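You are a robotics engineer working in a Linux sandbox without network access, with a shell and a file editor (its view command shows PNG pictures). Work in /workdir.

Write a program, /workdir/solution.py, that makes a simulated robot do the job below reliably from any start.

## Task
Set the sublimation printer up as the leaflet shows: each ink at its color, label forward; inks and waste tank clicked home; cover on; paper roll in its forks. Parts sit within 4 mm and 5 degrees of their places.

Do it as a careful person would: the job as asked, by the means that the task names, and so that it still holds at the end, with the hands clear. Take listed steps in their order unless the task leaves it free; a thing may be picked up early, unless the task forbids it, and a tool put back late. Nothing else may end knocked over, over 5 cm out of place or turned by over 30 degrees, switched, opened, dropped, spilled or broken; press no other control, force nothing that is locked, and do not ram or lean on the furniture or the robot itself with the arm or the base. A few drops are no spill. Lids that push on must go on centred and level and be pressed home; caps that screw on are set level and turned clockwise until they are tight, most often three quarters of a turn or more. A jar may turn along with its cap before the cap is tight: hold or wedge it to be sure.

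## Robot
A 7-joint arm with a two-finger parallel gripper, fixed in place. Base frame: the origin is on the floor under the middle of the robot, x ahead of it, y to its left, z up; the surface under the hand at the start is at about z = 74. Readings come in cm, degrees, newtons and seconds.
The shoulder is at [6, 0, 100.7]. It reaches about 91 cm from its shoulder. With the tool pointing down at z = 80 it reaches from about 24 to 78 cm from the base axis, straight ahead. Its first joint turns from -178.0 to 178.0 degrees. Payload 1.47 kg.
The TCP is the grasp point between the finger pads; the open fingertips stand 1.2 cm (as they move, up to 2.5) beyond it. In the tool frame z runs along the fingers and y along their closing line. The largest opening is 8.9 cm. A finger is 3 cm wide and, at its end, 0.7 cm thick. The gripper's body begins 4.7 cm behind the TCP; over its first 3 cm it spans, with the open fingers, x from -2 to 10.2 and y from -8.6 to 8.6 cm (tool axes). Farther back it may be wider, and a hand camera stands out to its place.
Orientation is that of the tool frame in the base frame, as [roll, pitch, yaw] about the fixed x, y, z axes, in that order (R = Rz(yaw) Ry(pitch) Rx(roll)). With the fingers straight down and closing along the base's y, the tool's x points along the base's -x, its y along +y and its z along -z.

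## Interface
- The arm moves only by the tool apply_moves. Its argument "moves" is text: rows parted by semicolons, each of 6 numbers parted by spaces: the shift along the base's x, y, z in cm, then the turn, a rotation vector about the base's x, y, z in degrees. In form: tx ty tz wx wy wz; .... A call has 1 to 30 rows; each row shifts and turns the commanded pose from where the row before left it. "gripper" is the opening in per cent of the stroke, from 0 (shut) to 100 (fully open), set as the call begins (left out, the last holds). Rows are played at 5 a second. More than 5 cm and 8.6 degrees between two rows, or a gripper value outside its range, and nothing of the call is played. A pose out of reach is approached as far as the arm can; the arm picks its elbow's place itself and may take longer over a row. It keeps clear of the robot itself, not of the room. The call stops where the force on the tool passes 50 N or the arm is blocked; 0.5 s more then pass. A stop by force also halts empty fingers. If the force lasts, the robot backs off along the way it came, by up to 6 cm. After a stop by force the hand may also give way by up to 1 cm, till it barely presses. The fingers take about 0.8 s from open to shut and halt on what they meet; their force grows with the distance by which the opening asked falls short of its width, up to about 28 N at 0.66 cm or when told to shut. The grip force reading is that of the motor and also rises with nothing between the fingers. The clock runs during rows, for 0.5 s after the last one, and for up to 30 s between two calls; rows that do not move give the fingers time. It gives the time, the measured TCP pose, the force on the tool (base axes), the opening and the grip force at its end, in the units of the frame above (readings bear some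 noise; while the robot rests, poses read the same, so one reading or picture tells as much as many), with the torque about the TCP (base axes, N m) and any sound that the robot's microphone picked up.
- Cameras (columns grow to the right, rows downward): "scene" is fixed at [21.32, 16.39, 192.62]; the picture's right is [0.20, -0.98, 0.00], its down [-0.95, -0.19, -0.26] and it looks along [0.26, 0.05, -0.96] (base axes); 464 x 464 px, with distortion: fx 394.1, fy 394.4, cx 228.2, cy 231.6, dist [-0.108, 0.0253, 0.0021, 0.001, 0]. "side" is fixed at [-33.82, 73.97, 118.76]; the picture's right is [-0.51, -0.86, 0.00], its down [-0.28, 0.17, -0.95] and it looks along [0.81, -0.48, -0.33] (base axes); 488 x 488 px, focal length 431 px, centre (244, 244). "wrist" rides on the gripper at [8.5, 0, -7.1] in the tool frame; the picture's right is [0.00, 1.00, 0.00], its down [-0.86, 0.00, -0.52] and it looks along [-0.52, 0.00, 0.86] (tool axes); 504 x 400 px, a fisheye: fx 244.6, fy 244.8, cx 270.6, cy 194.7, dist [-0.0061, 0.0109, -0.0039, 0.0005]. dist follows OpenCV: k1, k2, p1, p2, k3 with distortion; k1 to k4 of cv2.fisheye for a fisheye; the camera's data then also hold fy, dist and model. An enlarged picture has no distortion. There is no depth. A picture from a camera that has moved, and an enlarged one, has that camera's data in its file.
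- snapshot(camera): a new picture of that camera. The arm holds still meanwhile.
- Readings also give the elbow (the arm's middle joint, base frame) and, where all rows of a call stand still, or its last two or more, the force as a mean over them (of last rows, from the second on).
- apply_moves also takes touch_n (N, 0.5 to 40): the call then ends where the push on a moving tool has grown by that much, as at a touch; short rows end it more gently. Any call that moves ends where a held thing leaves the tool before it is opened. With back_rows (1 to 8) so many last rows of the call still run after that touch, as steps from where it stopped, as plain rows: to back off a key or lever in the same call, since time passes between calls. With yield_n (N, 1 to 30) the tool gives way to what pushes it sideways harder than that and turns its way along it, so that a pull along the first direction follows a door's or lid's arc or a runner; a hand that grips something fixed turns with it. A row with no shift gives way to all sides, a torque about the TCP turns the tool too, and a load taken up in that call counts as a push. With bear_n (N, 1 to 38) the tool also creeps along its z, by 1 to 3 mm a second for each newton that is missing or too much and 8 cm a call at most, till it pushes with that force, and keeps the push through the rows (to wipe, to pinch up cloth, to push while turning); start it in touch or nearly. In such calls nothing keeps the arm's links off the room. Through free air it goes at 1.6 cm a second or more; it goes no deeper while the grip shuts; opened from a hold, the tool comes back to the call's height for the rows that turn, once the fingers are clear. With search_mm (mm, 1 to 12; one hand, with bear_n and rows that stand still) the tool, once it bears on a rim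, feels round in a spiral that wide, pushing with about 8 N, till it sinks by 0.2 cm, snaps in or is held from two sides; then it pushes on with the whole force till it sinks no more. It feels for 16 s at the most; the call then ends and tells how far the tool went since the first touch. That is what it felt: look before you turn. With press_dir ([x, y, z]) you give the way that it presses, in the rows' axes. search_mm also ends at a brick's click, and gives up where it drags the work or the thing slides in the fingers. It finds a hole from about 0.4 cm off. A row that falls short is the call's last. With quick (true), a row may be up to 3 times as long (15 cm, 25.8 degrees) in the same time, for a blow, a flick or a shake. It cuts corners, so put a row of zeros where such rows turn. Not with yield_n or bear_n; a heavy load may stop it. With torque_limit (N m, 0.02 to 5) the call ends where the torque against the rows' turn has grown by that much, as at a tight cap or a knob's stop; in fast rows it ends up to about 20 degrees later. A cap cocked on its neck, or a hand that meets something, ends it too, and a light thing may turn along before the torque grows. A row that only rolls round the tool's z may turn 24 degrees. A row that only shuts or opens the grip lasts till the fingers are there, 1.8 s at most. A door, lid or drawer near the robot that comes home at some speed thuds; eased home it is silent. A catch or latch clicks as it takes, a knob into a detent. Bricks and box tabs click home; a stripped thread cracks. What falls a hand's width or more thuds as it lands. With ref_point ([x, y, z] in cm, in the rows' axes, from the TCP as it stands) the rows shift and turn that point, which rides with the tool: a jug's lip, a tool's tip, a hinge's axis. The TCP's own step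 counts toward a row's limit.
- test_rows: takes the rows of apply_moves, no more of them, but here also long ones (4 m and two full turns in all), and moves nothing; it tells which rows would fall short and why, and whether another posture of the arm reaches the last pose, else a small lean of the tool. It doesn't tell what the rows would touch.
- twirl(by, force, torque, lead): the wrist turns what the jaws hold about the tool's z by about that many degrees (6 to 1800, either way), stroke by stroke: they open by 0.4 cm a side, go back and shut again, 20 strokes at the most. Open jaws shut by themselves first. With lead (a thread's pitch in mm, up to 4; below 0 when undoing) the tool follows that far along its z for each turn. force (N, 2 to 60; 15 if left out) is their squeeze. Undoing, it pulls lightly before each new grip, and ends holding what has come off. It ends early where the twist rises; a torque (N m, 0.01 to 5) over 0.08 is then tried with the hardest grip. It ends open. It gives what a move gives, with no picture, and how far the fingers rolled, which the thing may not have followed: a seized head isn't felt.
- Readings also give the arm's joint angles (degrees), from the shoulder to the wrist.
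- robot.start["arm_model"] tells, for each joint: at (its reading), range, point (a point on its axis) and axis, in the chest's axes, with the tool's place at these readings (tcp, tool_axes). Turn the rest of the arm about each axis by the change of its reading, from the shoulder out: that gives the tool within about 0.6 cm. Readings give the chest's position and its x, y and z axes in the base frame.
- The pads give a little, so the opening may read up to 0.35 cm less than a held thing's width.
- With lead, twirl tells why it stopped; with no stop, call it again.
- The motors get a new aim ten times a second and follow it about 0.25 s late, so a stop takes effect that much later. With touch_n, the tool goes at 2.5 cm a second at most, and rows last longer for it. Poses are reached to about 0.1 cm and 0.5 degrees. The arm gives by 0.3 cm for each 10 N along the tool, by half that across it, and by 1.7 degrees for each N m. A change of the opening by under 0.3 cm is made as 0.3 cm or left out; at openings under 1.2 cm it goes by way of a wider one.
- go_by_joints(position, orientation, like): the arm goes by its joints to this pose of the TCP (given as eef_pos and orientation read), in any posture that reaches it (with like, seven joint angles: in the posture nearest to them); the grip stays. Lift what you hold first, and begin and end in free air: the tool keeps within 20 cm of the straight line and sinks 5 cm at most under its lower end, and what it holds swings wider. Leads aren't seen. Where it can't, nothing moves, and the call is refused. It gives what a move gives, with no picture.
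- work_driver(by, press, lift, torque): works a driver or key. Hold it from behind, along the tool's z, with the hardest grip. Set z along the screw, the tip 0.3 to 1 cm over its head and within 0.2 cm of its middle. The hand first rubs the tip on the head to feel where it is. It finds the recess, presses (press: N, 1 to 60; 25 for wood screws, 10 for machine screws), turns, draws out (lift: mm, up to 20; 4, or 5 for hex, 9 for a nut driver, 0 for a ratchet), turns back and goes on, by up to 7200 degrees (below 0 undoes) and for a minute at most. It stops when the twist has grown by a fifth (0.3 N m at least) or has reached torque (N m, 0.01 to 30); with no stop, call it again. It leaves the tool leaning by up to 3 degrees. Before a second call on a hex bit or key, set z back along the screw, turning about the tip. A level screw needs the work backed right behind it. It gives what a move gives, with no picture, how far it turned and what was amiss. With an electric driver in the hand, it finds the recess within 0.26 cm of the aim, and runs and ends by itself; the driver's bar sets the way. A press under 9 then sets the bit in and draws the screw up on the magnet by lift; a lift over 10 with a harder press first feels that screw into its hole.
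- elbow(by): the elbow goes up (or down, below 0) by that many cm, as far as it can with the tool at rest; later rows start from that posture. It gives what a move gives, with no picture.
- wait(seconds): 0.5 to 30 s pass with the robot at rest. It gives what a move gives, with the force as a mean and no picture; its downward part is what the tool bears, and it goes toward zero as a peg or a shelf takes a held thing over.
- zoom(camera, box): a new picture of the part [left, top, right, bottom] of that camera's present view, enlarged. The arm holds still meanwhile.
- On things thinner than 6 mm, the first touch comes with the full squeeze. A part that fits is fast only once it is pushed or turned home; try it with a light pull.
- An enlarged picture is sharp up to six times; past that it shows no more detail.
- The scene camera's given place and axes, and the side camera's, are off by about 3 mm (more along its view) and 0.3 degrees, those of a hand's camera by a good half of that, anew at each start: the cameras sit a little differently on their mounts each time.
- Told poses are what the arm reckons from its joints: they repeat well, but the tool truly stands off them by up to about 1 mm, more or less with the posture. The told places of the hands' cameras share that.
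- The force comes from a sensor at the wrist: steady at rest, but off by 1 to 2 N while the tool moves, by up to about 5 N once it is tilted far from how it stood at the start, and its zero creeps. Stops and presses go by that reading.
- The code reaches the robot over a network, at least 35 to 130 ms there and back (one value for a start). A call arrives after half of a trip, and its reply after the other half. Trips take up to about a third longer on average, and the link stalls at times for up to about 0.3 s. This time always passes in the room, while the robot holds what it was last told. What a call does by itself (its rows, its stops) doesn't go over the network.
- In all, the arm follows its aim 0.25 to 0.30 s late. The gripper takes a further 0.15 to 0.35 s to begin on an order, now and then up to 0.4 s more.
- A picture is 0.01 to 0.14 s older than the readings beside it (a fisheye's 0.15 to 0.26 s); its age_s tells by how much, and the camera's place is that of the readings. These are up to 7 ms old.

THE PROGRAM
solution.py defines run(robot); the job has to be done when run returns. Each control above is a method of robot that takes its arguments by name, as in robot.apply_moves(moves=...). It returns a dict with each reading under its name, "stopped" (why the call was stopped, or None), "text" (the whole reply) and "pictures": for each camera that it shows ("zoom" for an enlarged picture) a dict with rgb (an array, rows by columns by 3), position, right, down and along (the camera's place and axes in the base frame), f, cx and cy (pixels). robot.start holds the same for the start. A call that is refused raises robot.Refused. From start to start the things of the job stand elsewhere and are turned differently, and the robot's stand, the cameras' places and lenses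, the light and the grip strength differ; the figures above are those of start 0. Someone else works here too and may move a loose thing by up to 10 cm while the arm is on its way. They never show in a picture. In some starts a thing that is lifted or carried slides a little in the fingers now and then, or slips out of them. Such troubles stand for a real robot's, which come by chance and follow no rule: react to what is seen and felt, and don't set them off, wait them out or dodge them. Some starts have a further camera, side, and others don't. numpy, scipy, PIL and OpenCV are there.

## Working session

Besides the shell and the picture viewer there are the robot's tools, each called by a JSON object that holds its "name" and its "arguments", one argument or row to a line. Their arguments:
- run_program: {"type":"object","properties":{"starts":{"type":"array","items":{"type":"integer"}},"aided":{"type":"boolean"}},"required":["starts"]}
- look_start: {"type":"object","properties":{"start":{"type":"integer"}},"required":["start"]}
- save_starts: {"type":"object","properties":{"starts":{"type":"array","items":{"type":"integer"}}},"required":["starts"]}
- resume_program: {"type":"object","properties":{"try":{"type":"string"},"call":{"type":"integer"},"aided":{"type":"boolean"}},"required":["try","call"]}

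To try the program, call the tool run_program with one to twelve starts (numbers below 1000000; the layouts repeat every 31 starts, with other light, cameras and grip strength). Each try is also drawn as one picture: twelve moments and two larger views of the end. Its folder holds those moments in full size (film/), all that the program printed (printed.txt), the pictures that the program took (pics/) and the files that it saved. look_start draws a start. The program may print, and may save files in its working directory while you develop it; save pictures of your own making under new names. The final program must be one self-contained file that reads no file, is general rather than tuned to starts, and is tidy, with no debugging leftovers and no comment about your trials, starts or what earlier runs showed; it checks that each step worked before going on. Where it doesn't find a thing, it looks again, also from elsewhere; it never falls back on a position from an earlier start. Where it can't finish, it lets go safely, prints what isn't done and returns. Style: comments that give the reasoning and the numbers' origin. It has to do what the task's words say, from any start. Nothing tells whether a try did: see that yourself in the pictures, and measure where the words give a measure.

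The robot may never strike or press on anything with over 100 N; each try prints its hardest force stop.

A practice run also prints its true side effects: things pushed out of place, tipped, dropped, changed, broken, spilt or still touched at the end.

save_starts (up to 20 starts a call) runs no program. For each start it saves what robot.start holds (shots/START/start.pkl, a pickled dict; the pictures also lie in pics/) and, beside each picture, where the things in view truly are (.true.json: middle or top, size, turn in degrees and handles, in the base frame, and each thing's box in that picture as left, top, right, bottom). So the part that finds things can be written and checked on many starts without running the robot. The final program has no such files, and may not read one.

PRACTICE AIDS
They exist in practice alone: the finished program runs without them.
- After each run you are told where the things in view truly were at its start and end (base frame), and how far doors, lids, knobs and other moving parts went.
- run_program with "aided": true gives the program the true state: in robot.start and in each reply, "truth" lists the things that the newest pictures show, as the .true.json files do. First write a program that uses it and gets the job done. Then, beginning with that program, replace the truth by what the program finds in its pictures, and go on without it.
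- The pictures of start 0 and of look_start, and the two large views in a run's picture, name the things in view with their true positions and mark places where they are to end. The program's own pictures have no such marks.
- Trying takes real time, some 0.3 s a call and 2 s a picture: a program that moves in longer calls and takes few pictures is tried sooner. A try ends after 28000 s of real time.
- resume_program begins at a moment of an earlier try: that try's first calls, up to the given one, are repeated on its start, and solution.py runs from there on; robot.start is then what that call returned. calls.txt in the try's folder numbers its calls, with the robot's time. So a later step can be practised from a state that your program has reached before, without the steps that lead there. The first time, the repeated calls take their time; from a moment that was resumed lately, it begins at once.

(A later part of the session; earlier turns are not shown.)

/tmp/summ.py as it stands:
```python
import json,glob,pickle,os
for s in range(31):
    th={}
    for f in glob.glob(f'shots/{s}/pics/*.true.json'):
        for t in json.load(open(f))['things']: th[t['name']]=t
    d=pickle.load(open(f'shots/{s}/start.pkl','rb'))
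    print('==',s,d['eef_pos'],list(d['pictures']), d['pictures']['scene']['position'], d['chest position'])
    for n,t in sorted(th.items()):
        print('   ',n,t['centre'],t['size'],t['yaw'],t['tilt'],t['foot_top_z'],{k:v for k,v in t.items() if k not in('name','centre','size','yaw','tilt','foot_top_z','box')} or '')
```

```bash
cd /workdir; python3 /tmp/summ.py | sed -n 120,300p | cut -c1-100; python3 - <<'E'
from PIL import Image
for k in range(2):
    M=Image.new('RGB',(464*4,464*4))
    for i in range(16):
        s=k*16+i
        if s>30: break
        M.paste(Image.open(f'/workdir/shots/{s}/pics/000_scene.png').resize((464,464)),((i%4)*464,(i//4)*464))
    M.save(f'/tmp/m{k}.png')
E
```

```text
    ink bay cover [39.7, 63.5, 76.9] [13.0, 6.8, 5.9] 63.0 0 [74.0, 79.9] 
    magenta ink cartridge [21.5, 26.7, 75.1] [2.2, 5.0, 7.0] -61.0 90 [74.0, 76.2] 
    transfer paper roll [73.2, -6.5, 77.7] [27.6, 5.6, 5.6] 21.0 0 [74.9, 80.5] 
    waste ink tank [43.0, 7.1, 76.9] [5.0, 5.6, 5.8] -19.0 0 [74.0, 79.8] 
    yellow ink cartridge [34.0, 46.3, 75.1] [2.2, 5.0, 7.0] 139.0 90 [74.0, 76.2] 
== 14 [47.64, 2.14, 106.62] ['scene', 'wrist', 'side'] [ 47.68  -9.99 189.72] [0.02, 0.01, 100.72]
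    black ink cartridge [46.9, 49.3, 75.1] [2.2, 5.0, 7.0] 161.0 90 [74.0, 76.2] 
    cyan ink cartridge [33.9, 21.4, 75.1] [2.2, 5.0, 7.0] -20.0 90 [74.0, 76.2] 
    ink bay cover [43.3, 61.4, 76.9] [13.0, 6.8, 5.9] -138.0 0 [74.0, 79.9] 
    magenta ink cartridge [20.4, 34.5, 75.1] [2.2, 5.0, 7.0] 24.0 90 [74.0, 76.2] 
    sublimation printer [58.2, 24.3, 81.8] [36.0, 23.0, 15.6] -45.0 0 [74.0, 89.6] 
    transfer paper roll [87.2, 6.7, 77.7] [27.6, 5.6, 5.6] 63.0 0 [74.9, 80.5] 
    waste ink tank [56.8, 1.6, 76.9] [5.0, 5.6, 5.8] -119.0 0 [74.0, 79.8] 
    yellow ink cartridge [37.7, 40.4, 75.1] [2.2, 5.0, 7.0] -81.0 90 [74.0, 76.2] 
== 15 [7.69, 45.64, 112.29] ['scene', 'wrist', 'side'] [ 30.18  26.54 190.26] [0.01, -0.01, 100.69]
    black ink cartridge [11.7, 52.7, 75.1] [2.2, 5.0, 7.0] 109.0 90 [74.0, 76.2] 
    cyan ink cartridge [27.0, 30.7, 75.1] [2.2, 5.0, 7.0] -97.0 90 [74.0, 76.2] 
    ink bay cover [38.7, 71.3, 76.9] [13.0, 6.8, 5.9] -76.0 0 [74.0, 79.9] 
    magenta ink cartridge [21.2, 57.1, 75.1] [2.2, 5.0, 7.0] -60.0 90 [74.0, 76.2] 
    transfer paper roll [65.8, 17.2, 76.8] [27.6, 5.6, 5.6] -148.0 0 [74.0, 79.6] 
    waste ink tank [46.3, 9.9, 76.9] [5.0, 5.6, 5.8] -132.0 0 [74.0, 79.8] 
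    yellow ink cartridge [31.4, 54.4, 75.1] [2.2, 5.0, 7.0] -105.0 90 [74.0, 76.2] 
== 16 [37.65, 10.81, 108.71] ['scene', 'wrist', 'side'] [ 15.21  22.   181.6 ] [0.01, -0.01, 100.71]
    black ink cartridge [21.1, 48.8, 75.1] [2.2, 5.0, 7.0] 33.0 90 [74.0, 76.2] 
    cyan ink cartridge [16.7, 59.0, 75.1] [2.2, 5.0, 7.0] 38.0 90 [74.0, 76.2] 
    ink bay cover [29.2, 65.4, 76.9] [13.0, 6.8, 5.9] -84.0 0 [74.0, 79.9] 
    magenta ink cartridge [21.4, 36.5, 75.1] [2.2, 5.0, 7.0] 124.0 90 [74.0, 76.2] 
    sublimation printer [44.0, 38.4, 81.8] [36.0, 23.0, 15.6] -45.0 0 [74.0, 89.6] 
    transfer paper roll [66.9, 23.1, 77.7] [27.6, 5.6, 5.6] 42.0 0 [74.9, 80.5] 
    waste ink tank [42.2, 16.8, 76.9] [5.0, 5.6, 5.8] 29.0 0 [74.0, 79.8] 
    yellow ink cartridge [7.8, 54.2, 75.1] [2.2, 5.0, 7.0] 25.0 90 [74.0, 76.2] 
== 17 [41.85, 5.97, 111.05] ['scene', 'wrist', 'side'] [  9.33  -5.92 180.22] [0.01, 0.01, 100.69]
    black ink cartridge [30.7, 12.0, 75.1] [2.2, 5.0, 7.0] -10.0 90 [74.0, 76.2] 
    cyan ink cartridge [46.7, 34.8, 75.1] [2.2, 5.0, 7.0] 71.0 90 [74.0, 76.2] 
    ink bay cover [64.5, 23.6, 76.9] [13.0, 6.8, 5.9] 113.0 0 [74.0, 79.9] 
    magenta ink cartridge [38.4, 31.7, 75.1] [2.2, 5.0, 7.0] 83.0 90 [74.0, 76.2] 
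    sublimation printer [48.3, -4.0, 81.8] [36.0, 23.0, 15.6] -90.0 0 [74.0, 89.6] 
    transfer paper roll [48.4, -45.0, 77.7] [27.6, 5.6, 5.6] 7.0 0 [74.9, 80.5] 
    waste ink tank [50.2, -29.7, 76.9] [5.0, 5.6, 5.8] 69.0 0 [74.0, 79.8] 
    yellow ink cartridge [51.9, 24.1, 75.1] [2.2, 5.0, 7.0] -130.0 90 [74.0, 76.2] 
== 18 [37.31, 13.32, 109.82] ['scene', 'wrist', 'side'] [ 32.33  11.47 184.21] [0.01, -0.01, 100.7]
    black ink cartridge [23.8, 34.0, 75.1] [2.2, 5.0, 7.0] -72.0 90 [74.0, 76.2] 
    cyan ink cartridge [20.0, 50.0, 75.1] [2.2, 5.0, 7.0] -101.0 90 [74.0, 76.2] 
    ink bay cover [25.8, 63.7, 76.9] [13.0, 6.8, 5.9] -5.0 0 [74.0, 79.9] 
    magenta ink cartridge [5.2, 48.1, 75.1] [2.2, 5.0, 7.0] 82.0 90 [74.0, 76.2] 
    sublimation printer [44.0, 38.4, 81.8] [36.0, 23.0, 15.6] -45.0 0 [74.0, 89.6] 
    transfer paper roll [77.1, 19.4, 77.7] [27.6, 5.6, 5.6] 54.0 0 [74.9, 80.5] 
    waste ink tank [56.4, 18.0, 76.9] [5.0, 5.6, 5.8] 32.0 0 [74.0, 79.8] 
    yellow ink cartridge [9.6, 57.7, 75.1] [2.2, 5.0, 7.0] -8.0 90 [74.0, 76.2] 
== 19 [39.81, 17.44, 105.43] ['scene', 'wrist', 'side'] [ 13.03 -37.54 218.55] [0.0, 0.01, 100.68]
    black ink cartridge [65.8, 18.1, 75.1] [2.2, 5.0, 7.0] -150.0 90 [74.0, 76.2] 
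    cyan ink cartridge [39.0, -7.5, 75.1] [2.2, 5.0, 7.0] -175.0 90 [74.0, 76.2] 
    ink bay cover [71.7, 29.1, 76.9] [13.0, 6.8, 5.9] 110.0 0 [74.0, 79.9] 
    magenta ink cartridge [40.2, 2.8, 75.1] [2.2, 5.0, 7.0] -70.0 90 [74.0, 76.2] 
    sublimation printer [58.3, -4.0, 81.8] [36.0, 23.0, 15.6] -90.0 0 [74.0, 89.6] 
    transfer paper roll [59.3, -40.7, 77.7] [27.6, 5.6, 5.6] 9.0 0 [74.9, 80.5] 
    waste ink tank [68.4, -29.3, 76.9] [5.0, 5.6, 5.8] -123.0 0 [74.0, 79.8] 
    yellow ink cartridge [59.9, 27.1, 75.1] [2.2, 5.0, 7.0] -135.0 90 [74.0, 76.2] 
== 20 [39.02, 2.97, 111.05] ['scene', 'wrist', 'side'] [ 15.38  16.55 182.55] [-0.01, -0.02, 100.7]
    black ink cartridge [26.1, 45.3, 75.1] [2.2, 5.0, 7.0] -125.0 90 [74.0, 76.2] 
    cyan ink cartridge [46.2, 0.5, 75.1] [2.2, 5.0, 7.0] 126.0 90 [74.0, 76.2] 
    ink bay cover [42.3, 48.0, 76.9] [13.0, 6.8, 5.9] -101.0 0 [74.0, 79.9] 
    magenta ink cartridge [19.9, 34.8, 75.1] [2.2, 5.0, 7.0] -87.0 90 [74.0, 76.2] 
    sublimation printer [54.7, 20.7, 81.8] [36.0, 23.0, 15.6] -45.0 0 [74.0, 89.6] 
    transfer paper roll [89.7, 1.8, 77.7] [27.6, 5.6, 5.6] 18.0 0 [74.9, 80.5] 
    waste ink tank [66.4, -2.0, 76.9] [5.0, 5.6, 5.8] 28.0 0 [74.0, 79.8] 
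    yellow ink cartridge [30.4, 20.5, 75.1] [2.2, 5.0, 7.0] -74.0 90 [74.0, 76.2] 
== 21 [40.83, 21.82, 107.01] ['scene', 'wrist', 'side'] [ 12.24   5.6  180.7 ] [0.0, -0.0, 100.68]
    black ink cartridge [15.7, 48.2, 75.1] [2.2, 5.0, 7.0] -33.0 90 [74.0, 76.2] 
    cyan ink cartridge [17.3, 66.6, 75.1] [2.2, 5.0, 7.0] 130.0 90 [74.0, 76.2] 
    ink bay cover [29.5, 64.4, 76.9] [13.0, 6.8, 5.9] 37.0 0 [74.0, 79.9] 
    magenta ink cartridge [5.2, 53.4, 75.1] [2.2, 5.0, 7.0] 78.0 90 [74.0, 76.2] 
    roll cradle [65.9, 8.1, 75.1] [6.0, 18.0, 2.2] -37.0 0 [74.0, 76.2] 
    sublimation printer [44.0, 38.4, 81.8] [36.0, 23.0, 15.6] -45.0 0 [74.0, 89.6] 
    transfer paper roll [65.9, 8.1, 77.7] [27.6, 5.6, 5.6] 53.0 0 [74.9, 80.5] 
    waste ink tank [74.3, 26.8, 76.9] [5.0, 5.6, 5.8] 137.0 0 [74.0, 79.8] 
    yellow ink cartridge [23.9, 31.8, 75.1] [2.2, 5.0, 7.0] -122.0 90 [74.0, 76.2] 
== 22 [37.32, -9.22, 113.23] ['scene', 'wrist', 'side'] [ 31.94 -16.9  187.37] [-0.01, -0.01, 100.71
    black ink cartridge [73.1, 40.1, 75.1] [2.2, 5.0, 7.0] 74.0 90 [74.0, 76.2] 
    cyan ink cartridge [52.3, 41.8, 75.1] [2.2, 5.0, 7.0] -19.0 90 [74.0, 76.2] 
    ink bay cover [63.5, 33.6, 76.9] [13.0, 6.8, 5.9] -92.0 0 [74.0, 79.9] 
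    magenta ink cartridge [45.9, 31.6, 75.1] [2.2, 5.0, 7.0] -147.0 90 [74.0, 76.2] 
    sublimation printer [58.3, 6.0, 81.8] [36.0, 23.0, 15.6] -90.0 0 [74.0, 89.6] 
    transfer paper roll [54.5, -31.4, 77.7] [27.6, 5.6, 5.6] 17.0 0 [74.9, 80.5] 
    waste ink tank [75.9, -13.5, 76.9] [5.0, 5.6, 5.8] -53.0 0 [74.0, 79.8] 
    yellow ink cartridge [43.2, 42.5, 75.1] [2.2, 5.0, 7.0] 73.0 90 [74.0, 76.2] 
== 23 [43.01, 31.69, 105.54] ['scene', 'wrist', 'side'] [ 32.53  13.19 221.3 ] [-0.01, 0.01, 100.7]
    black ink cartridge [26.0, 57.4, 75.1] [2.2, 5.0, 7.0] 113.0 90 [74.0, 76.2] 
    cyan ink cartridge [34.9, 30.5, 75.1] [2.2, 5.0, 7.0] 118.0 90 [74.0, 76.2] 
    ink bay cover [41.0, 59.7, 76.9] [13.0, 6.8, 5.9] 106.0 0 [74.0, 79.9] 
    magenta ink cartridge [23.3, 47.3, 75.1] [2.2, 5.0, 7.0] -135.0 90 [74.0, 76.2] 
    sublimation printer [58.2, 31.3, 81.8] [36.0, 23.0, 15.6] -45.0 0 [74.0, 89.6] 
    transfer paper roll [81.9, 8.9, 77.7] [27.6, 5.6, 5.6] 18.0 0 [74.9, 80.5] 
    waste ink tank [59.9, 4.2, 76.9] [5.0, 5.6, 5.8] -61.0 0 [74.0, 79.8] 
    yellow ink cartridge [37.2, 44.6, 75.1] [2.2, 5.0, 7.0] -104.0 90 [74.0, 76.2] 
== 24 [19.2, 36.56, 104.97] ['scene', 'wrist', 'side'] [ 54.1    2.56 184.84] [0.0, -0.0, 100.7]
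    black ink cartridge [32.0, 25.8, 75.1] [2.2, 5.0, 7.0] 118.0 90 [74.0, 76.2] 
    cyan ink cartridge [22.8, 32.9, 75.1] [2.2, 5.0, 7.0] 70.0 90 [74.0, 76.2] 
    ink bay cover [30.8, 59.0, 76.9] [13.0, 6.8, 5.9] -165.0 0 [74.0, 79.9] 
    magenta ink cartridge [10.3, 48.7, 75.1] [2.2, 5.0, 7.0] -180.0 90 [74.0, 76.2] 
    sublimation printer [47.6, 34.9, 81.8] [36.0, 23.0, 15.6] -45.0 0 [74.0, 89.6] 
    transfer paper roll [73.6, 5.4, 77.7] [27.6, 5.6, 5.6] 16.0 0 [74.9, 80.5] 
    waste ink tank [49.8, 8.8, 76.9] [5.0, 5.6, 5.8] -56.0 0 [74.0, 79.8] 
    yellow ink cartridge [16.5, 54.4, 75.1] [2.2, 5.0, 7.0] 133.0 90 [74.0, 76.2] 
== 25 [41.87, 19.76, 105.02] ['scene', 'wrist', 'side'] [2.0210e+01 2.1000e-01 2.2447e+02] [0.01, -0
    black ink cartridge [43.8, 31.5, 75.1] [2.2, 5.0, 7.0] -156.0 90 [74.0, 76.2] 
    cyan ink cartridge [39.9, 20.7, 75.1] [2.2, 5.0, 7.0] -130.0 90 [74.0, 76.2] 
    ink bay cover [58.9, 34.8, 76.9] [13.0, 6.8, 5.9] 133.0 0 [74.0, 79.9] 
    magenta ink cartridge [67.3, 21.6, 75.1] [2.2, 5.0, 7.0] 130.0 90 [74.0, 76.2] 
    sublimation printer [53.3, -4.0, 81.8] [36.0, 23.0, 15.6] -90.0 0 [74.0, 89.6] 
    transfer paper roll [48.5, -43.0, 77.7] [27.6, 5.6, 5.6] -18.0 0 [74.9, 80.5] 
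    waste ink tank [48.8, -28.8, 76.9] [5.0, 5.6, 5.8] 104.0 0 [74.0, 79.8] 
    yellow ink cartridge [70.0, -6.3, 75.1] [2.2, 5.0, 7.0] -159.0 90 [74.0, 76.2] 
== 26 [37.86, 28.6, 108.16] ['scene', 'wrist', 'side'] [ 27.97 -23.31 186.33] [0.01, 0.0, 100.69]
    black ink cartridge [30.6, -11.6, 75.1] [2.2, 5.0, 7.0] -163.0 90 [74.0, 76.2] 
    cyan ink cartridge [48.8, 7.0, 75.1] [2.2, 5.0, 7.0] -112.0 90 [74.0, 76.2] 
    ink bay cover [63.0, 13.7, 76.9] [13.0, 6.8, 5.9] 74.0 0 [74.0, 79.9] 
    magenta ink cartridge [32.7, 6.3, 75.1] [2.2, 5.0, 7.0] -112.0 90 [74.0, 76.2] 
    small photo panel [48.3, 50.2, 75.8] [5.1, 7.6, 0.1] -89.0 0 [75.7, 75.8] 
    transfer paper roll [54.2, -58.9, 77.7] [27.6, 5.6, 5.6] -4.0 0 [74.9, 80.5] 
    waste ink tank [40.5, -47.8, 76.9] [5.0, 5.6, 5.8] 141.0 0 [74.0, 79.8] 
    yellow ink cartridge [45.0, 17.1, 75.1] [2.2, 5.0, 7.0] 59.0 90 [74.0, 76.2] 
== 27 [40.54, 12.45, 107.17] ['scene', 'wrist', 'side'] [ 34.92  15.96 188.04] [0.01, 0.0, 100.71]
    black ink cartridge [32.5, 45.6, 75.1] [2.2, 5.0, 7.0] -115.0 90 [74.0, 76.2] 
    cyan ink cartridge [28.7, 29.7, 75.1] [2.2, 5.0, 7.0] -90.0 90 [74.0, 76.2] 
    ink bay cover [41.0, 60.1, 76.9] [13.0, 6.8, 5.9] -80.0 0 [74.0, 79.9] 
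    magenta ink cartridge [17.2, 45.2, 75.1] [2.2, 5.0, 7.0] -12.0 90 [74.0, 76.2] 
    sublimation printer [51.1, 31.3, 81.8] [36.0, 23.0, 15.6] -45.0 0 [74.0, 89.6] 
    transfer paper roll [78.7, 6.3, 77.7] [27.6, 5.6, 5.6] 53.0 0 [74.9, 80.5] 
    waste ink tank [70.1, 16.1, 76.9] [5.0, 5.6, 5.8] -67.0 0 [74.0, 79.8] 
    yellow ink cartridge [24.1, 53.4, 75.1] [2.2, 5.0, 7.0] 134.0 90 [74.0, 76.2] 
== 28 [43.92, 20.37, 103.92] ['scene', 'wrist', 'side'] [ 36.45 -13.73 185.01] [-0.0, 0.01, 100.7]
    black ink cartridge [44.6, 18.2, 75.1] [2.2, 5.0, 7.0] -23.0 90 [74.0, 76.2] 
    cyan ink cartridge [36.5, -0.6, 75.1] [2.2, 5.0, 7.0] 55.0 90 [74.0, 76.2] 
    ink bay cover [64.7, 17.8, 76.9] [13.0, 6.8, 5.9] 30.0 0 [74.0, 79.9] 
    magenta ink cartridge [53.1, 30.2, 75.1] [2.2, 5.0, 7.0] -48.0 90 [74.0, 76.2] 
    sublimation printer [53.3, -9.0, 81.8] [36.0, 23.0, 15.6] -90.0 0 [74.0, 89.6] 
    transfer paper roll [59.3, -39.1, 77.7] [27.6, 5.6, 5.6] 8.0 0 [74.9, 80.5] 
    waste ink tank [36.1, -29.0, 76.9] [5.0, 5.6, 5.8] -153.0 0 [74.0, 79.8] 
    yellow ink cartridge [33.1, 15.2, 75.1] [2.2, 5.0, 7.0] 29.0 90 [74.0, 76.2] 
== 29 [32.26, -32.51, 110.33] ['scene', 'wrist', 'side'] [ 11.7  -38.31 185.39] [0.02, 0.0, 100.69]
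    black ink cartridge [27.6, -6.3, 75.1] [2.2, 5.0, 7.0] -10.0 90 [74.0, 76.2] 
    cyan ink cartridge [31.0, -26.8, 75.1] [2.2, 5.0, 7.0] -48.0 90 [74.0, 76.2] 
    ink bay cover [51.7, 4.7, 76.9] [13.0, 6.8, 5.9] -56.0 0 [74.0, 79.9] 
    magenta ink cartridge [32.4, 4.1, 75.1] [2.2, 5.0, 7.0] -31.0 90 [74.0, 76.2] 
    sublimation printer [48.3, -24.0, 81.8] [36.0, 23.0, 15.6] -90.0 0 [74.0, 89.6] 
    transfer paper roll [56.0, -63.0, 77.7] [27.6, 5.6, 5.6] -4.0 0 [74.9, 80.5] 
    waste ink tank [41.7, -54.0, 76.9] [5.0, 5.6, 5.8] -175.0 0 [74.0, 79.8] 
    yellow ink cartridge [49.8, 19.3, 75.1] [2.2, 5.0, 7.0] 79.0 90 [74.0, 76.2] 
== 30 [42.61, 12.29, 105.46] ['scene', 'wrist', 'side'] [ 27.99  19.6  183.66] [0.01, 0.01, 100.69]
    black ink cartridge [30.6, 10.7, 75.1] [2.2, 5.0, 7.0] -7.0 90 [74.0, 76.2] 
    cyan ink cartridge [33.9, 26.3, 75.1] [2.2, 5.0, 7.0] 143.0 90 [74.0, 76.2] 
    ink bay cover [62.5, 22.0, 76.9] [13.0, 6.8, 5.9] -147.0 0 [74.0, 79.9] 
    leaflet [82.2, -5.2, 97.3] [42.0, 19.3, 26.5] -92.0 0 [84.0, 110.5] 
    magenta ink cartridge [55.8, 33.2, 75.1] [2.2, 5.0, 7.0] -7.0 90 [74.0, 76.2] 
    sublimation printer [48.3, -4.0, 81.8] [36.0, 23.0, 15.6] -90.0 0 [74.0, 89.6] 
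    transfer paper roll [52.6, -32.0, 77.7] [27.6, 5.6, 5.6] -10.0 0 [74.9, 80.5] 
    waste ink tank [30.1, -31.6, 76.9] [5.0, 5.6, 5.8] 68.0 0 [74.0, 79.8] 
    yellow ink cartridge [28.0, -4.2, 75.1] [2.2, 5.0, 7.0] 163.0 90 [74.0, 76.2] 
```

View /tmp/m0.png

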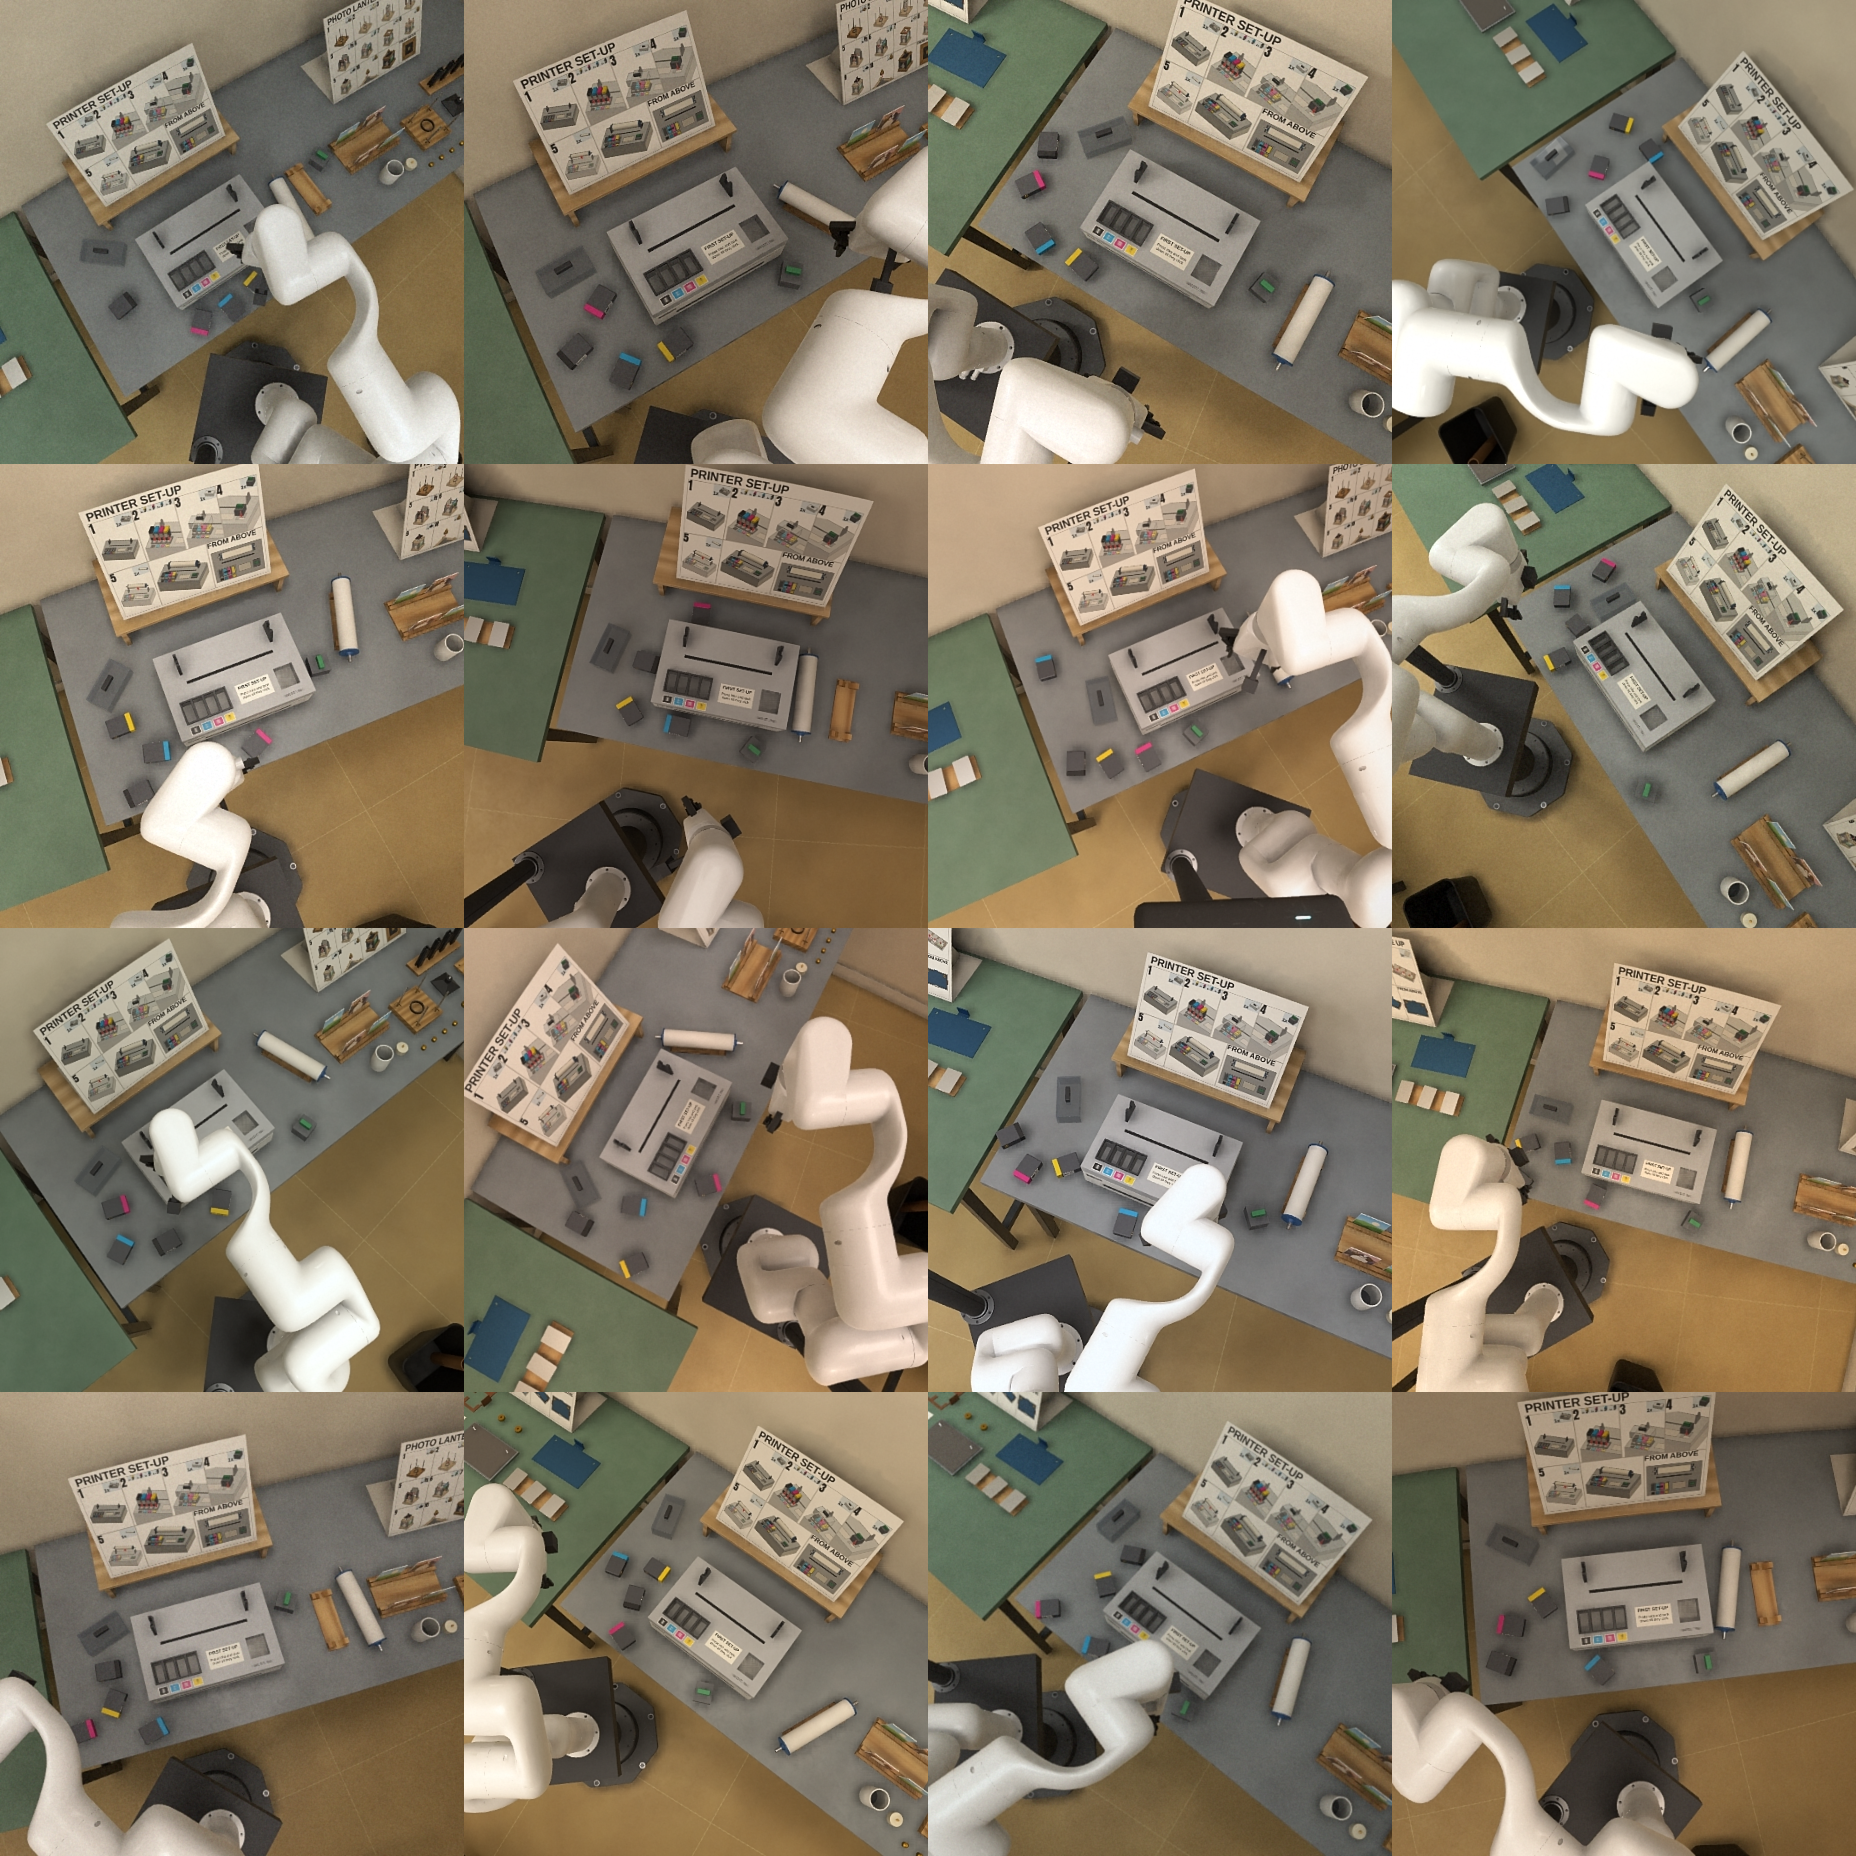

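```bash
cd /workdir; cat > solution.py <<'E'
def run(robot):
    r=robot.zoom(camera="scene", box=[45,5,255,215]); print(r['text']); print({k:v for k,v in r['pictures']['zoom'].items() if k!='rgb'}, r['pictures']['zoom']['rgb'].shape)
    for b in ([50,55,130,135],[110,45,190,125],[160,15,240,95],[70,120,150,200],[120,90,200,170],[170,70,250,150],[140,160,320,340],[160,235,260,335],[240,200,340,300],[305,165,405,265],[65,235,165,335],[80,310,160,390],[145,310,235,400]):
        robot.zoom(camera="scene", box=b)
E
```

```text
(no output)
```

{"name": "run_program", "arguments": {
  "starts": [1]
}}

```text
start 1: the program ran to its end; ended at 1 s after 14 calls; force stops 0; side effects: none; picture: runs/004_start1/film.png
truly, at the start (base frame, cm): ink bay cover middle [40.6, 50.4, 76.9], turned 137.0 degrees; transfer paper roll middle [72.8, -7.6, 77.7], turned 72.0 degrees; waste ink tank middle [54.0, -3.3, 76.9], turned -88.0 degrees; black ink cartridge middle [23.1, 41.7, 75.1], turned -28.0 degrees; cyan ink cartridge middle [21.9, 29.0, 75.1], turned 173.0 degrees; magenta ink cartridge middle [35.9, 39.9, 75.1], turned -13.0 degrees; yellow ink cartridge middle [30.6, 19.6, 75.1], turned -37.0 degrees; roll cradle middle [72.8, -7.6, 75.1], turned -18.0 degrees; sublimation printer middle [54.7, 20.7, 81.8], turned -45.0 degrees
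truly, at the end (base frame, cm): ink bay cover middle [40.6, 50.4, 76.9], turned 137.0 degrees; transfer paper roll middle [72.8, -7.6, 77.7], turned 72.0 degrees; waste ink tank middle [54.0, -3.3, 76.9], turned -88.0 degrees; black ink cartridge middle [23.1, 41.7, 75.1], turned -28.0 degrees; cyan ink cartridge middle [21.9, 29.0, 75.1], turned 173.0 degrees; magenta ink cartridge middle [35.9, 39.9, 75.1], turned -13.0 degrees; yellow ink cartridge middle [30.6, 19.6, 75.1], turned -37.0 degrees; roll cradle middle [72.8, -7.6, 75.1], turned -18.0 degrees; sublimation printer middle [54.7, 20.7, 81.8], turned -45.0 degrees
2.09 times; it has an f, cx and cy of its own
{'position': array([ 13.07,  11.28, 179.83]), 'right': array([ 0.2564, -0.9666,  0.    ]), 'down': array([-0.8794, -0.2333, -0.4149]), 'along': array([ 0.4011,  0.1064, -0.9098]), 'f': 941.7, 'cx': 404.8, 'cy': 498.6, 'age_s': 0.012} (464, 464, 3)
```

```bash
cd /workdir; ls runs/004_start1 runs/004_start1/pics; cat runs/004_start1/calls.txt | head; mkdir -p tools; cat > tools/mont.py <<'E'
import sys
from PIL import Image
out=sys.argv[1]; n=int(sys.argv[2]); fs=sys.argv[3:]
ims=[Image.open(f).convert('RGB') for f in fs]
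w=max(i.width for i in ims); h=max(i.height for i in ims)
M=Image.new('RGB',(w*n,h*((len(ims)+n-1)//n)))
for k,i in enumerate(ims): M.paste(i,((k%n)*w,(k//n)*h))
M.save(out)
E
python3 tools/mont.py /tmp/a.png 3 $(ls runs/004_start1/pics/*zoom*.png | sed -n 2,7p);python3 tools/mont.py /tmp/b.png 3 $(ls runs/004_start1/pics/*zoom*.png | sed -n 9,14p)
```

```text
runs/004_start1:
calls.txt
film
film.png
pics
printed.txt
solution.py

runs/004_start1/pics:
000_scene.json
000_scene.png
000_side.json
000_side.png
000_wrist.json
000_wrist.png
001_zoom.json
001_zoom.png
002_zoom.json
002_zoom.png
003_zoom.json
003_zoom.png
004_zoom.json
004_zoom.png
005_zoom.json
005_zoom.png
006_zoom.json
006_zoom.png
007_zoom.json
007_zoom.png
008_zoom.json
008_zoom.png
009_zoom.json
009_zoom.png
010_zoom.json
010_zoom.png
011_zoom.json
011_zoom.png
012_zoom.json
012_zoom.png
013_zoom.json
013_zoom.png
014_zoom.json
014_zoom.png
1 0.1 s zoom
2 0.2 s zoom
3 0.2 s zoom
4 0.3 s zoom
5 0.4 s zoom
6 0.5 s zoom
7 0.6 s zoom
8 0.7 s zoom
9 0.8 s zoom
10 0.9 s zoom
```

View /tmp/a.png

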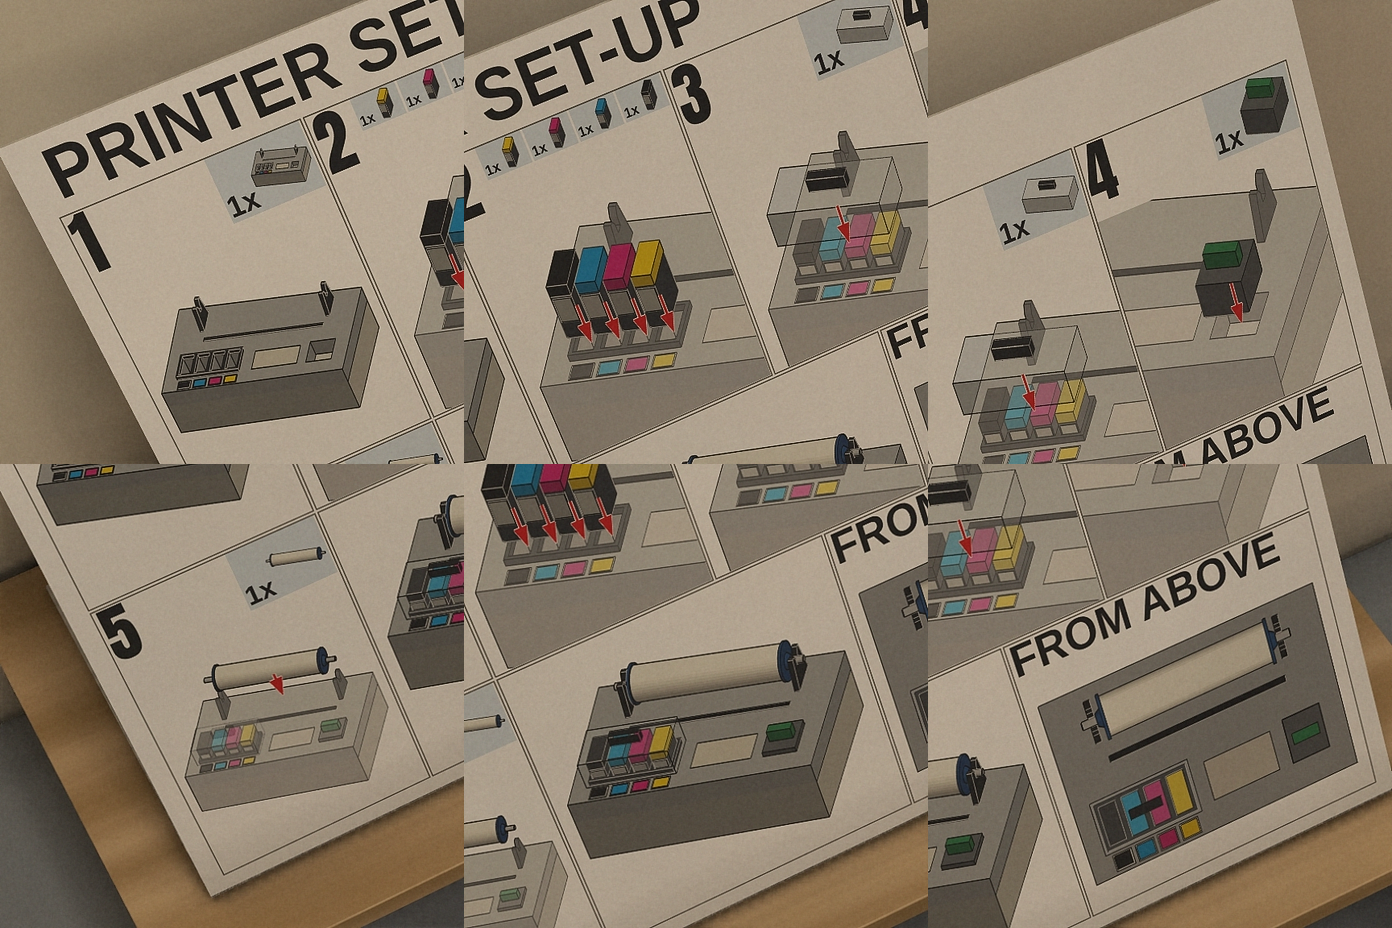

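View /tmp/b.png

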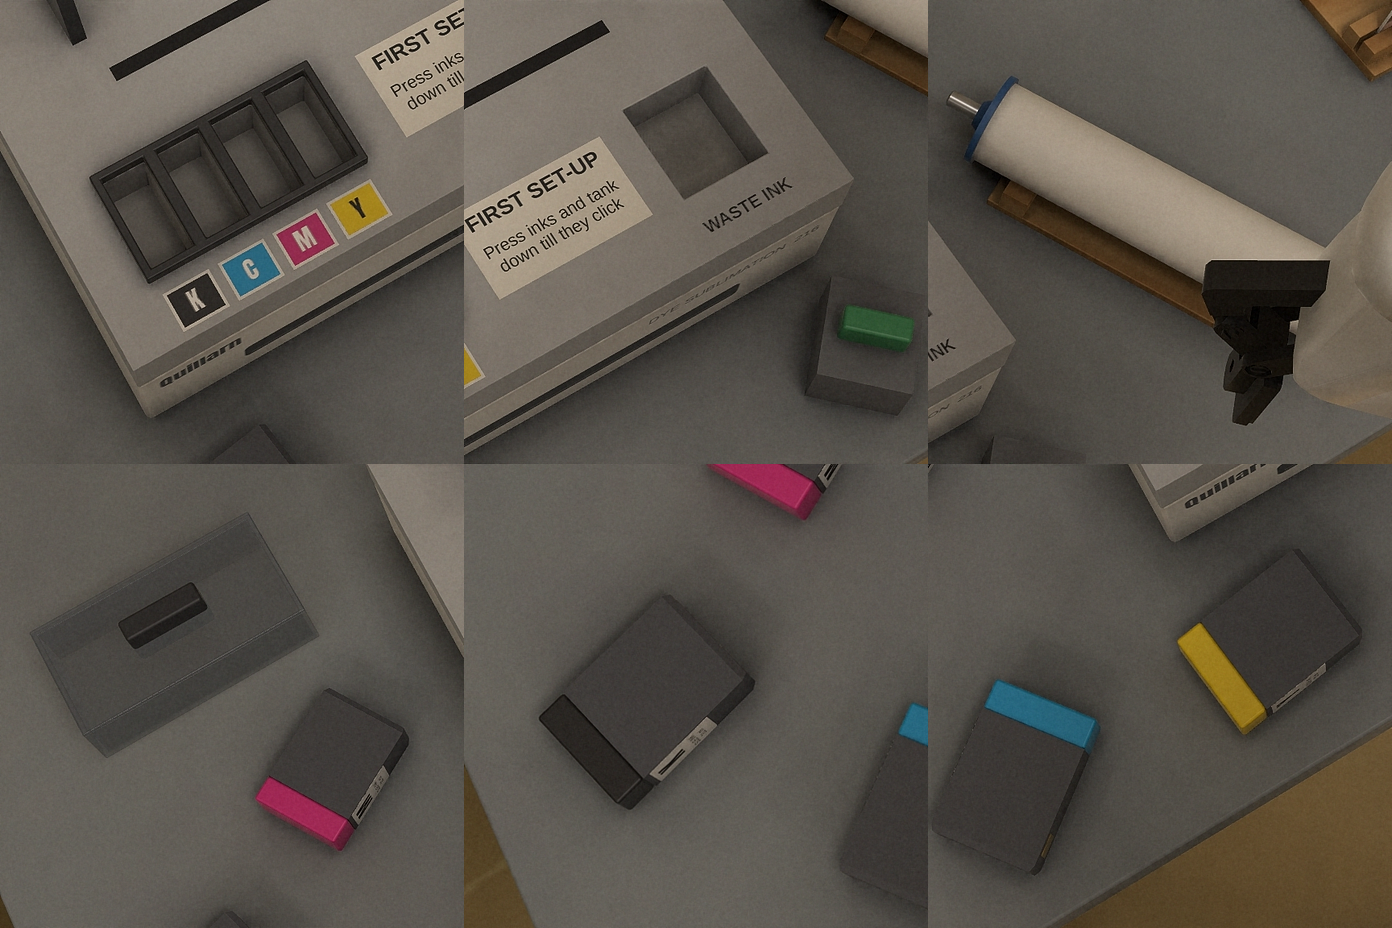

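```bash
cd /workdir; cat > solution.py <<'E'
import numpy as np, os, time, sys
from scipy.spatial.transform import Rotation as Rot
def pose(r): return np.array(r['eef_pos'],float), Rot.from_euler('xyz',r['orientation'],degrees=True).as_matrix()
def rows(p0,R0,p1,R1):
    w=np.degrees(Rot.from_matrix(R1@R0.T).as_rotvec()); d=p1-p0
    n=int(max(1,np.ceil(np.linalg.norm(d)/4),np.ceil(np.linalg.norm(w)/8)))
    return ';'.join([' '.join('%.4f'%v for v in np.r_[d,w]/n)]*n)
def down(yaw): return Rot.from_euler('xyz',[180,0,yaw],degrees=True).as_matrix()
def run(robot):
    print(os.getcwd(), os.path.exists('/workdir/tools/mont.py'), os.cpu_count(), sys.version)
    print([m for m in dir(robot) if not m.startswith('_')])
    r=robot.start
    print(r.get('truth'))
    def go(p,R,**k):
        nonlocal r
        t=time.time()
        r=robot.apply_moves(moves=rows(*pose(r),np.array(p,float),R),**k); print(time.time()-t, list(r), list(r['pictures'])); print(r['text'])
    c=np.array([54.7,20.7,0]); ex=np.array([1,-1,0])/2**.5; ey=np.array([1,1,0])/2**.5; ez=np.array([0,0,1.])
    R=down(45+180)
    Rt=Rot.from_rotvec(-ex*np.radians(31)).as_matrix()@R
    go(c+ez*106-ey*3,Rt)
    r2=robot.snapshot(camera='wrist'); print(r2['text'], list(r2))
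    r2=robot.zoom(camera='wrist',box=[100,30,440,370]); print(r2['text'],r2['pictures']['zoom']['rgb'].shape,{k:v for k,v in r2['pictures']['zoom'].items() if k!='rgb'})
    go(c+ez*94-ey*3-ex*10,R)
    r2=robot.snapshot(camera='wrist')
    r2=robot.zoom(camera='wrist',box=[170,30,370,230])
    r2=robot.zoom(camera='wrist',box=[50,30,250,230]); print({k:v for k,v in r2['pictures']['zoom'].items() if k!='rgb'})
    print(robot.test_rows(moves='60 0 0 0 0 0')['text'])
    print(robot.test_rows(moves='5 0 0 0 0 0'))
    r=robot.go_by_joints(position=[45,0,105],orientation=[180,0,180]); print(r['text'])
    r=robot.apply_moves(moves='0 0 0 0 0 0',gripper=0); print(r['text'])
    r2=robot.snapshot(camera='wrist');r2=robot.snapshot(camera='side')
    print(r.get('truth'))
E
```

```text
(no output)
```

{"name": "run_program", "arguments": {
  "starts": [1],
  "aided": true
}}

```text
start 1: the program ran to its end; ended at 9 s after 13 calls; force stops 0; side effects: none; picture: runs/005_start1/film.png
truly, at the start (base frame, cm): ink bay cover middle [40.6, 50.4, 76.9], turned 137.0 degrees; transfer paper roll middle [72.8, -7.6, 77.7], turned 72.0 degrees; waste ink tank middle [54.0, -3.3, 76.9], turned -88.0 degrees; black ink cartridge middle [23.1, 41.7, 75.1], turned -28.0 degrees; cyan ink cartridge middle [21.9, 29.0, 75.1], turned 173.0 degrees; magenta ink cartridge middle [35.9, 39.9, 75.1], turned -13.0 degrees; yellow ink cartridge middle [30.6, 19.6, 75.1], turned -37.0 degrees; roll cradle middle [72.8, -7.6, 75.1], turned -18.0 degrees; sublimation printer middle [54.7, 20.7, 81.8], turned -45.0 degrees
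truly, at the end (base frame, cm): ink bay cover middle [40.6, 50.4, 76.9], turned 137.0 degrees; transfer paper roll middle [72.8, -7.6, 77.7], turned 72.0 degrees; waste ink tank middle [54.0, -3.3, 76.9], turned -88.0 degrees; black ink cartridge middle [23.1, 41.7, 75.1], turned -28.0 degrees; cyan ink cartridge middle [21.9, 29.0, 75.1], turned 173.0 degrees; magenta ink cartridge middle [35.9, 39.9, 75.1], turned -13.0 degrees; yellow ink cartridge middle [30.6, 19.6, 75.1], turned -37.0 degrees; sublimation printer middle [54.7, 20.7, 81.8], turned -45.0 degrees; roll cradle middle [72.8, -7.6, 75.1], turned -18.0 degrees
 ink cartridge', 'centre': [30.6, 19.6, 75.1], 'size': [2.2, 5.0, 7.0], 'yaw': -37.0, 'tilt': 90, 'foot_top_z': [74.0, 76.2]}, {'name': 'sublimation printer', 'centre': [54.7, 20.7, 81.8], 'size': [36.0, 23.0, 15.6], 'yaw': -45.0, 'tilt': 0, 'foot_top_z': [74.0, 89.6]}, {'name': 'leaflet', 'centre': [78.9, 45.7, 97.3], 'size': [42.0, 19.3, 26.5], 'yaw': -45.0, 'tilt': 0, 'foot_top_z': [84.0, 110.5]}], 'pictures': {}}
time: 6.8
eef_pos: [45.03, -0.01, 104.97]
orientation: [-179.9, 0.2, -179.9]
wrist_force: [-0.3, -0.2, -0.1]
ft_torque: [0.03, -0.04, 0.0]
width: 8.89
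grasp_force: 0.1
joint angles: [-102.3, -71.0, 54.2, 115.2, 55.4, 111.0, 129.5]
elbow: [15.89, 25.19, 113.1]
chest position: [-0.0, -0.02, 100.69]
chest axes: [[1.0, -0.0001, 0.0], [0.0001, 1.0, 0.0], [0.0, 0.0, 1.0]]
time: 8.8
eef_pos: [45.01, 0.01, 104.98]
orientation: [-179.9, 0.2, -179.9]
wrist_force: [0.0, 0.0, -0.3]
mean force: [-0.05, -0.01, -0.15]
ft_torque: [0.01, 0.0, 0.0]
width: 0.0
grasp_force: 23.0
joint angles: [-102.2, -70.9, 54.2, 115.2, 55.4, 111.0, 129.6]
elbow: [15.8, 25.2, 113.21]
joints allow a turn about the tool's z of: [60.0, -350.0]
chest position: [-0.0, -0.02, 100.69]
chest axes: [[1.0, 0.0, 0.0], [0.0, 1.0, 0.0], [0.0, 0.0, 1.0]]
[{'name': 'ink bay cover', 'centre': [40.6, 50.4, 76.9], 'size': [13.0, 6.8, 5.9], 'yaw': 137.0, 'tilt': 0, 'foot_top_z': [74.0, 79.9]}, {'name': 'transfer paper roll', 'centre': [72.8, -7.6, 77.7], 'size': [27.6, 5.6, 5.6], 'yaw': 72.0, 'tilt': 0, 'foot_top_z': [74.9, 80.5]}, {'name': 'waste ink tank', 'centre': [54.0, -3.3, 76.9], 'size': [5.0, 5.6, 5.8], 'yaw': -88.0, 'tilt': 0, 'foot_top_z': [74.0, 79.8]}, {'name': 'black ink cartridge', 'centre': [23.1, 41.7, 75.1], 'size': [2.2, 5.0, 7.0], 'yaw': -28.0, 'tilt': 90, 'foot_top_z': [74.0, 76.2]}, {'name': 'cyan ink cartridge', 'centre': [21.9, 29.0, 75.1], 'size': [2.2, 5.0, 7.0], 'yaw': 173.0, 'tilt': 90, 'foot_top_z': [74.0, 76.2]}, {'name': 'magenta ink cartridge', 'centre': [35.9, 39.9, 75.1], 'size': [2.2, 5.0, 7.0], 'yaw': -13.0, 'tilt': 90, 'foot_top_z': [74.0, 76.2]}, {'name': 'yellow ink cartridge', 'centre': [30.6, 19.6, 75.1], 'size': [2.2, 5.0, 7.0], 'yaw': -37.0, 'tilt': 90, 'foot_top_z': [74.0, 76.2]}, {'name': 'sublimation printer', 'centre': [54.7, 20.7, 81.8], 'size': [36.0, 23.0, 15.6], 'yaw': -45.0, 'tilt': 0, 'foot_top_z': [74.0, 89.6]}, {'name':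 'roll cradle', 'centre': [72.8, -7.6, 75.1], 'size': [6.0, 18.0, 2.2], 'yaw': -18.0, 'tilt': 0, 'foot_top_z': [74.0, 76.2]}]
```

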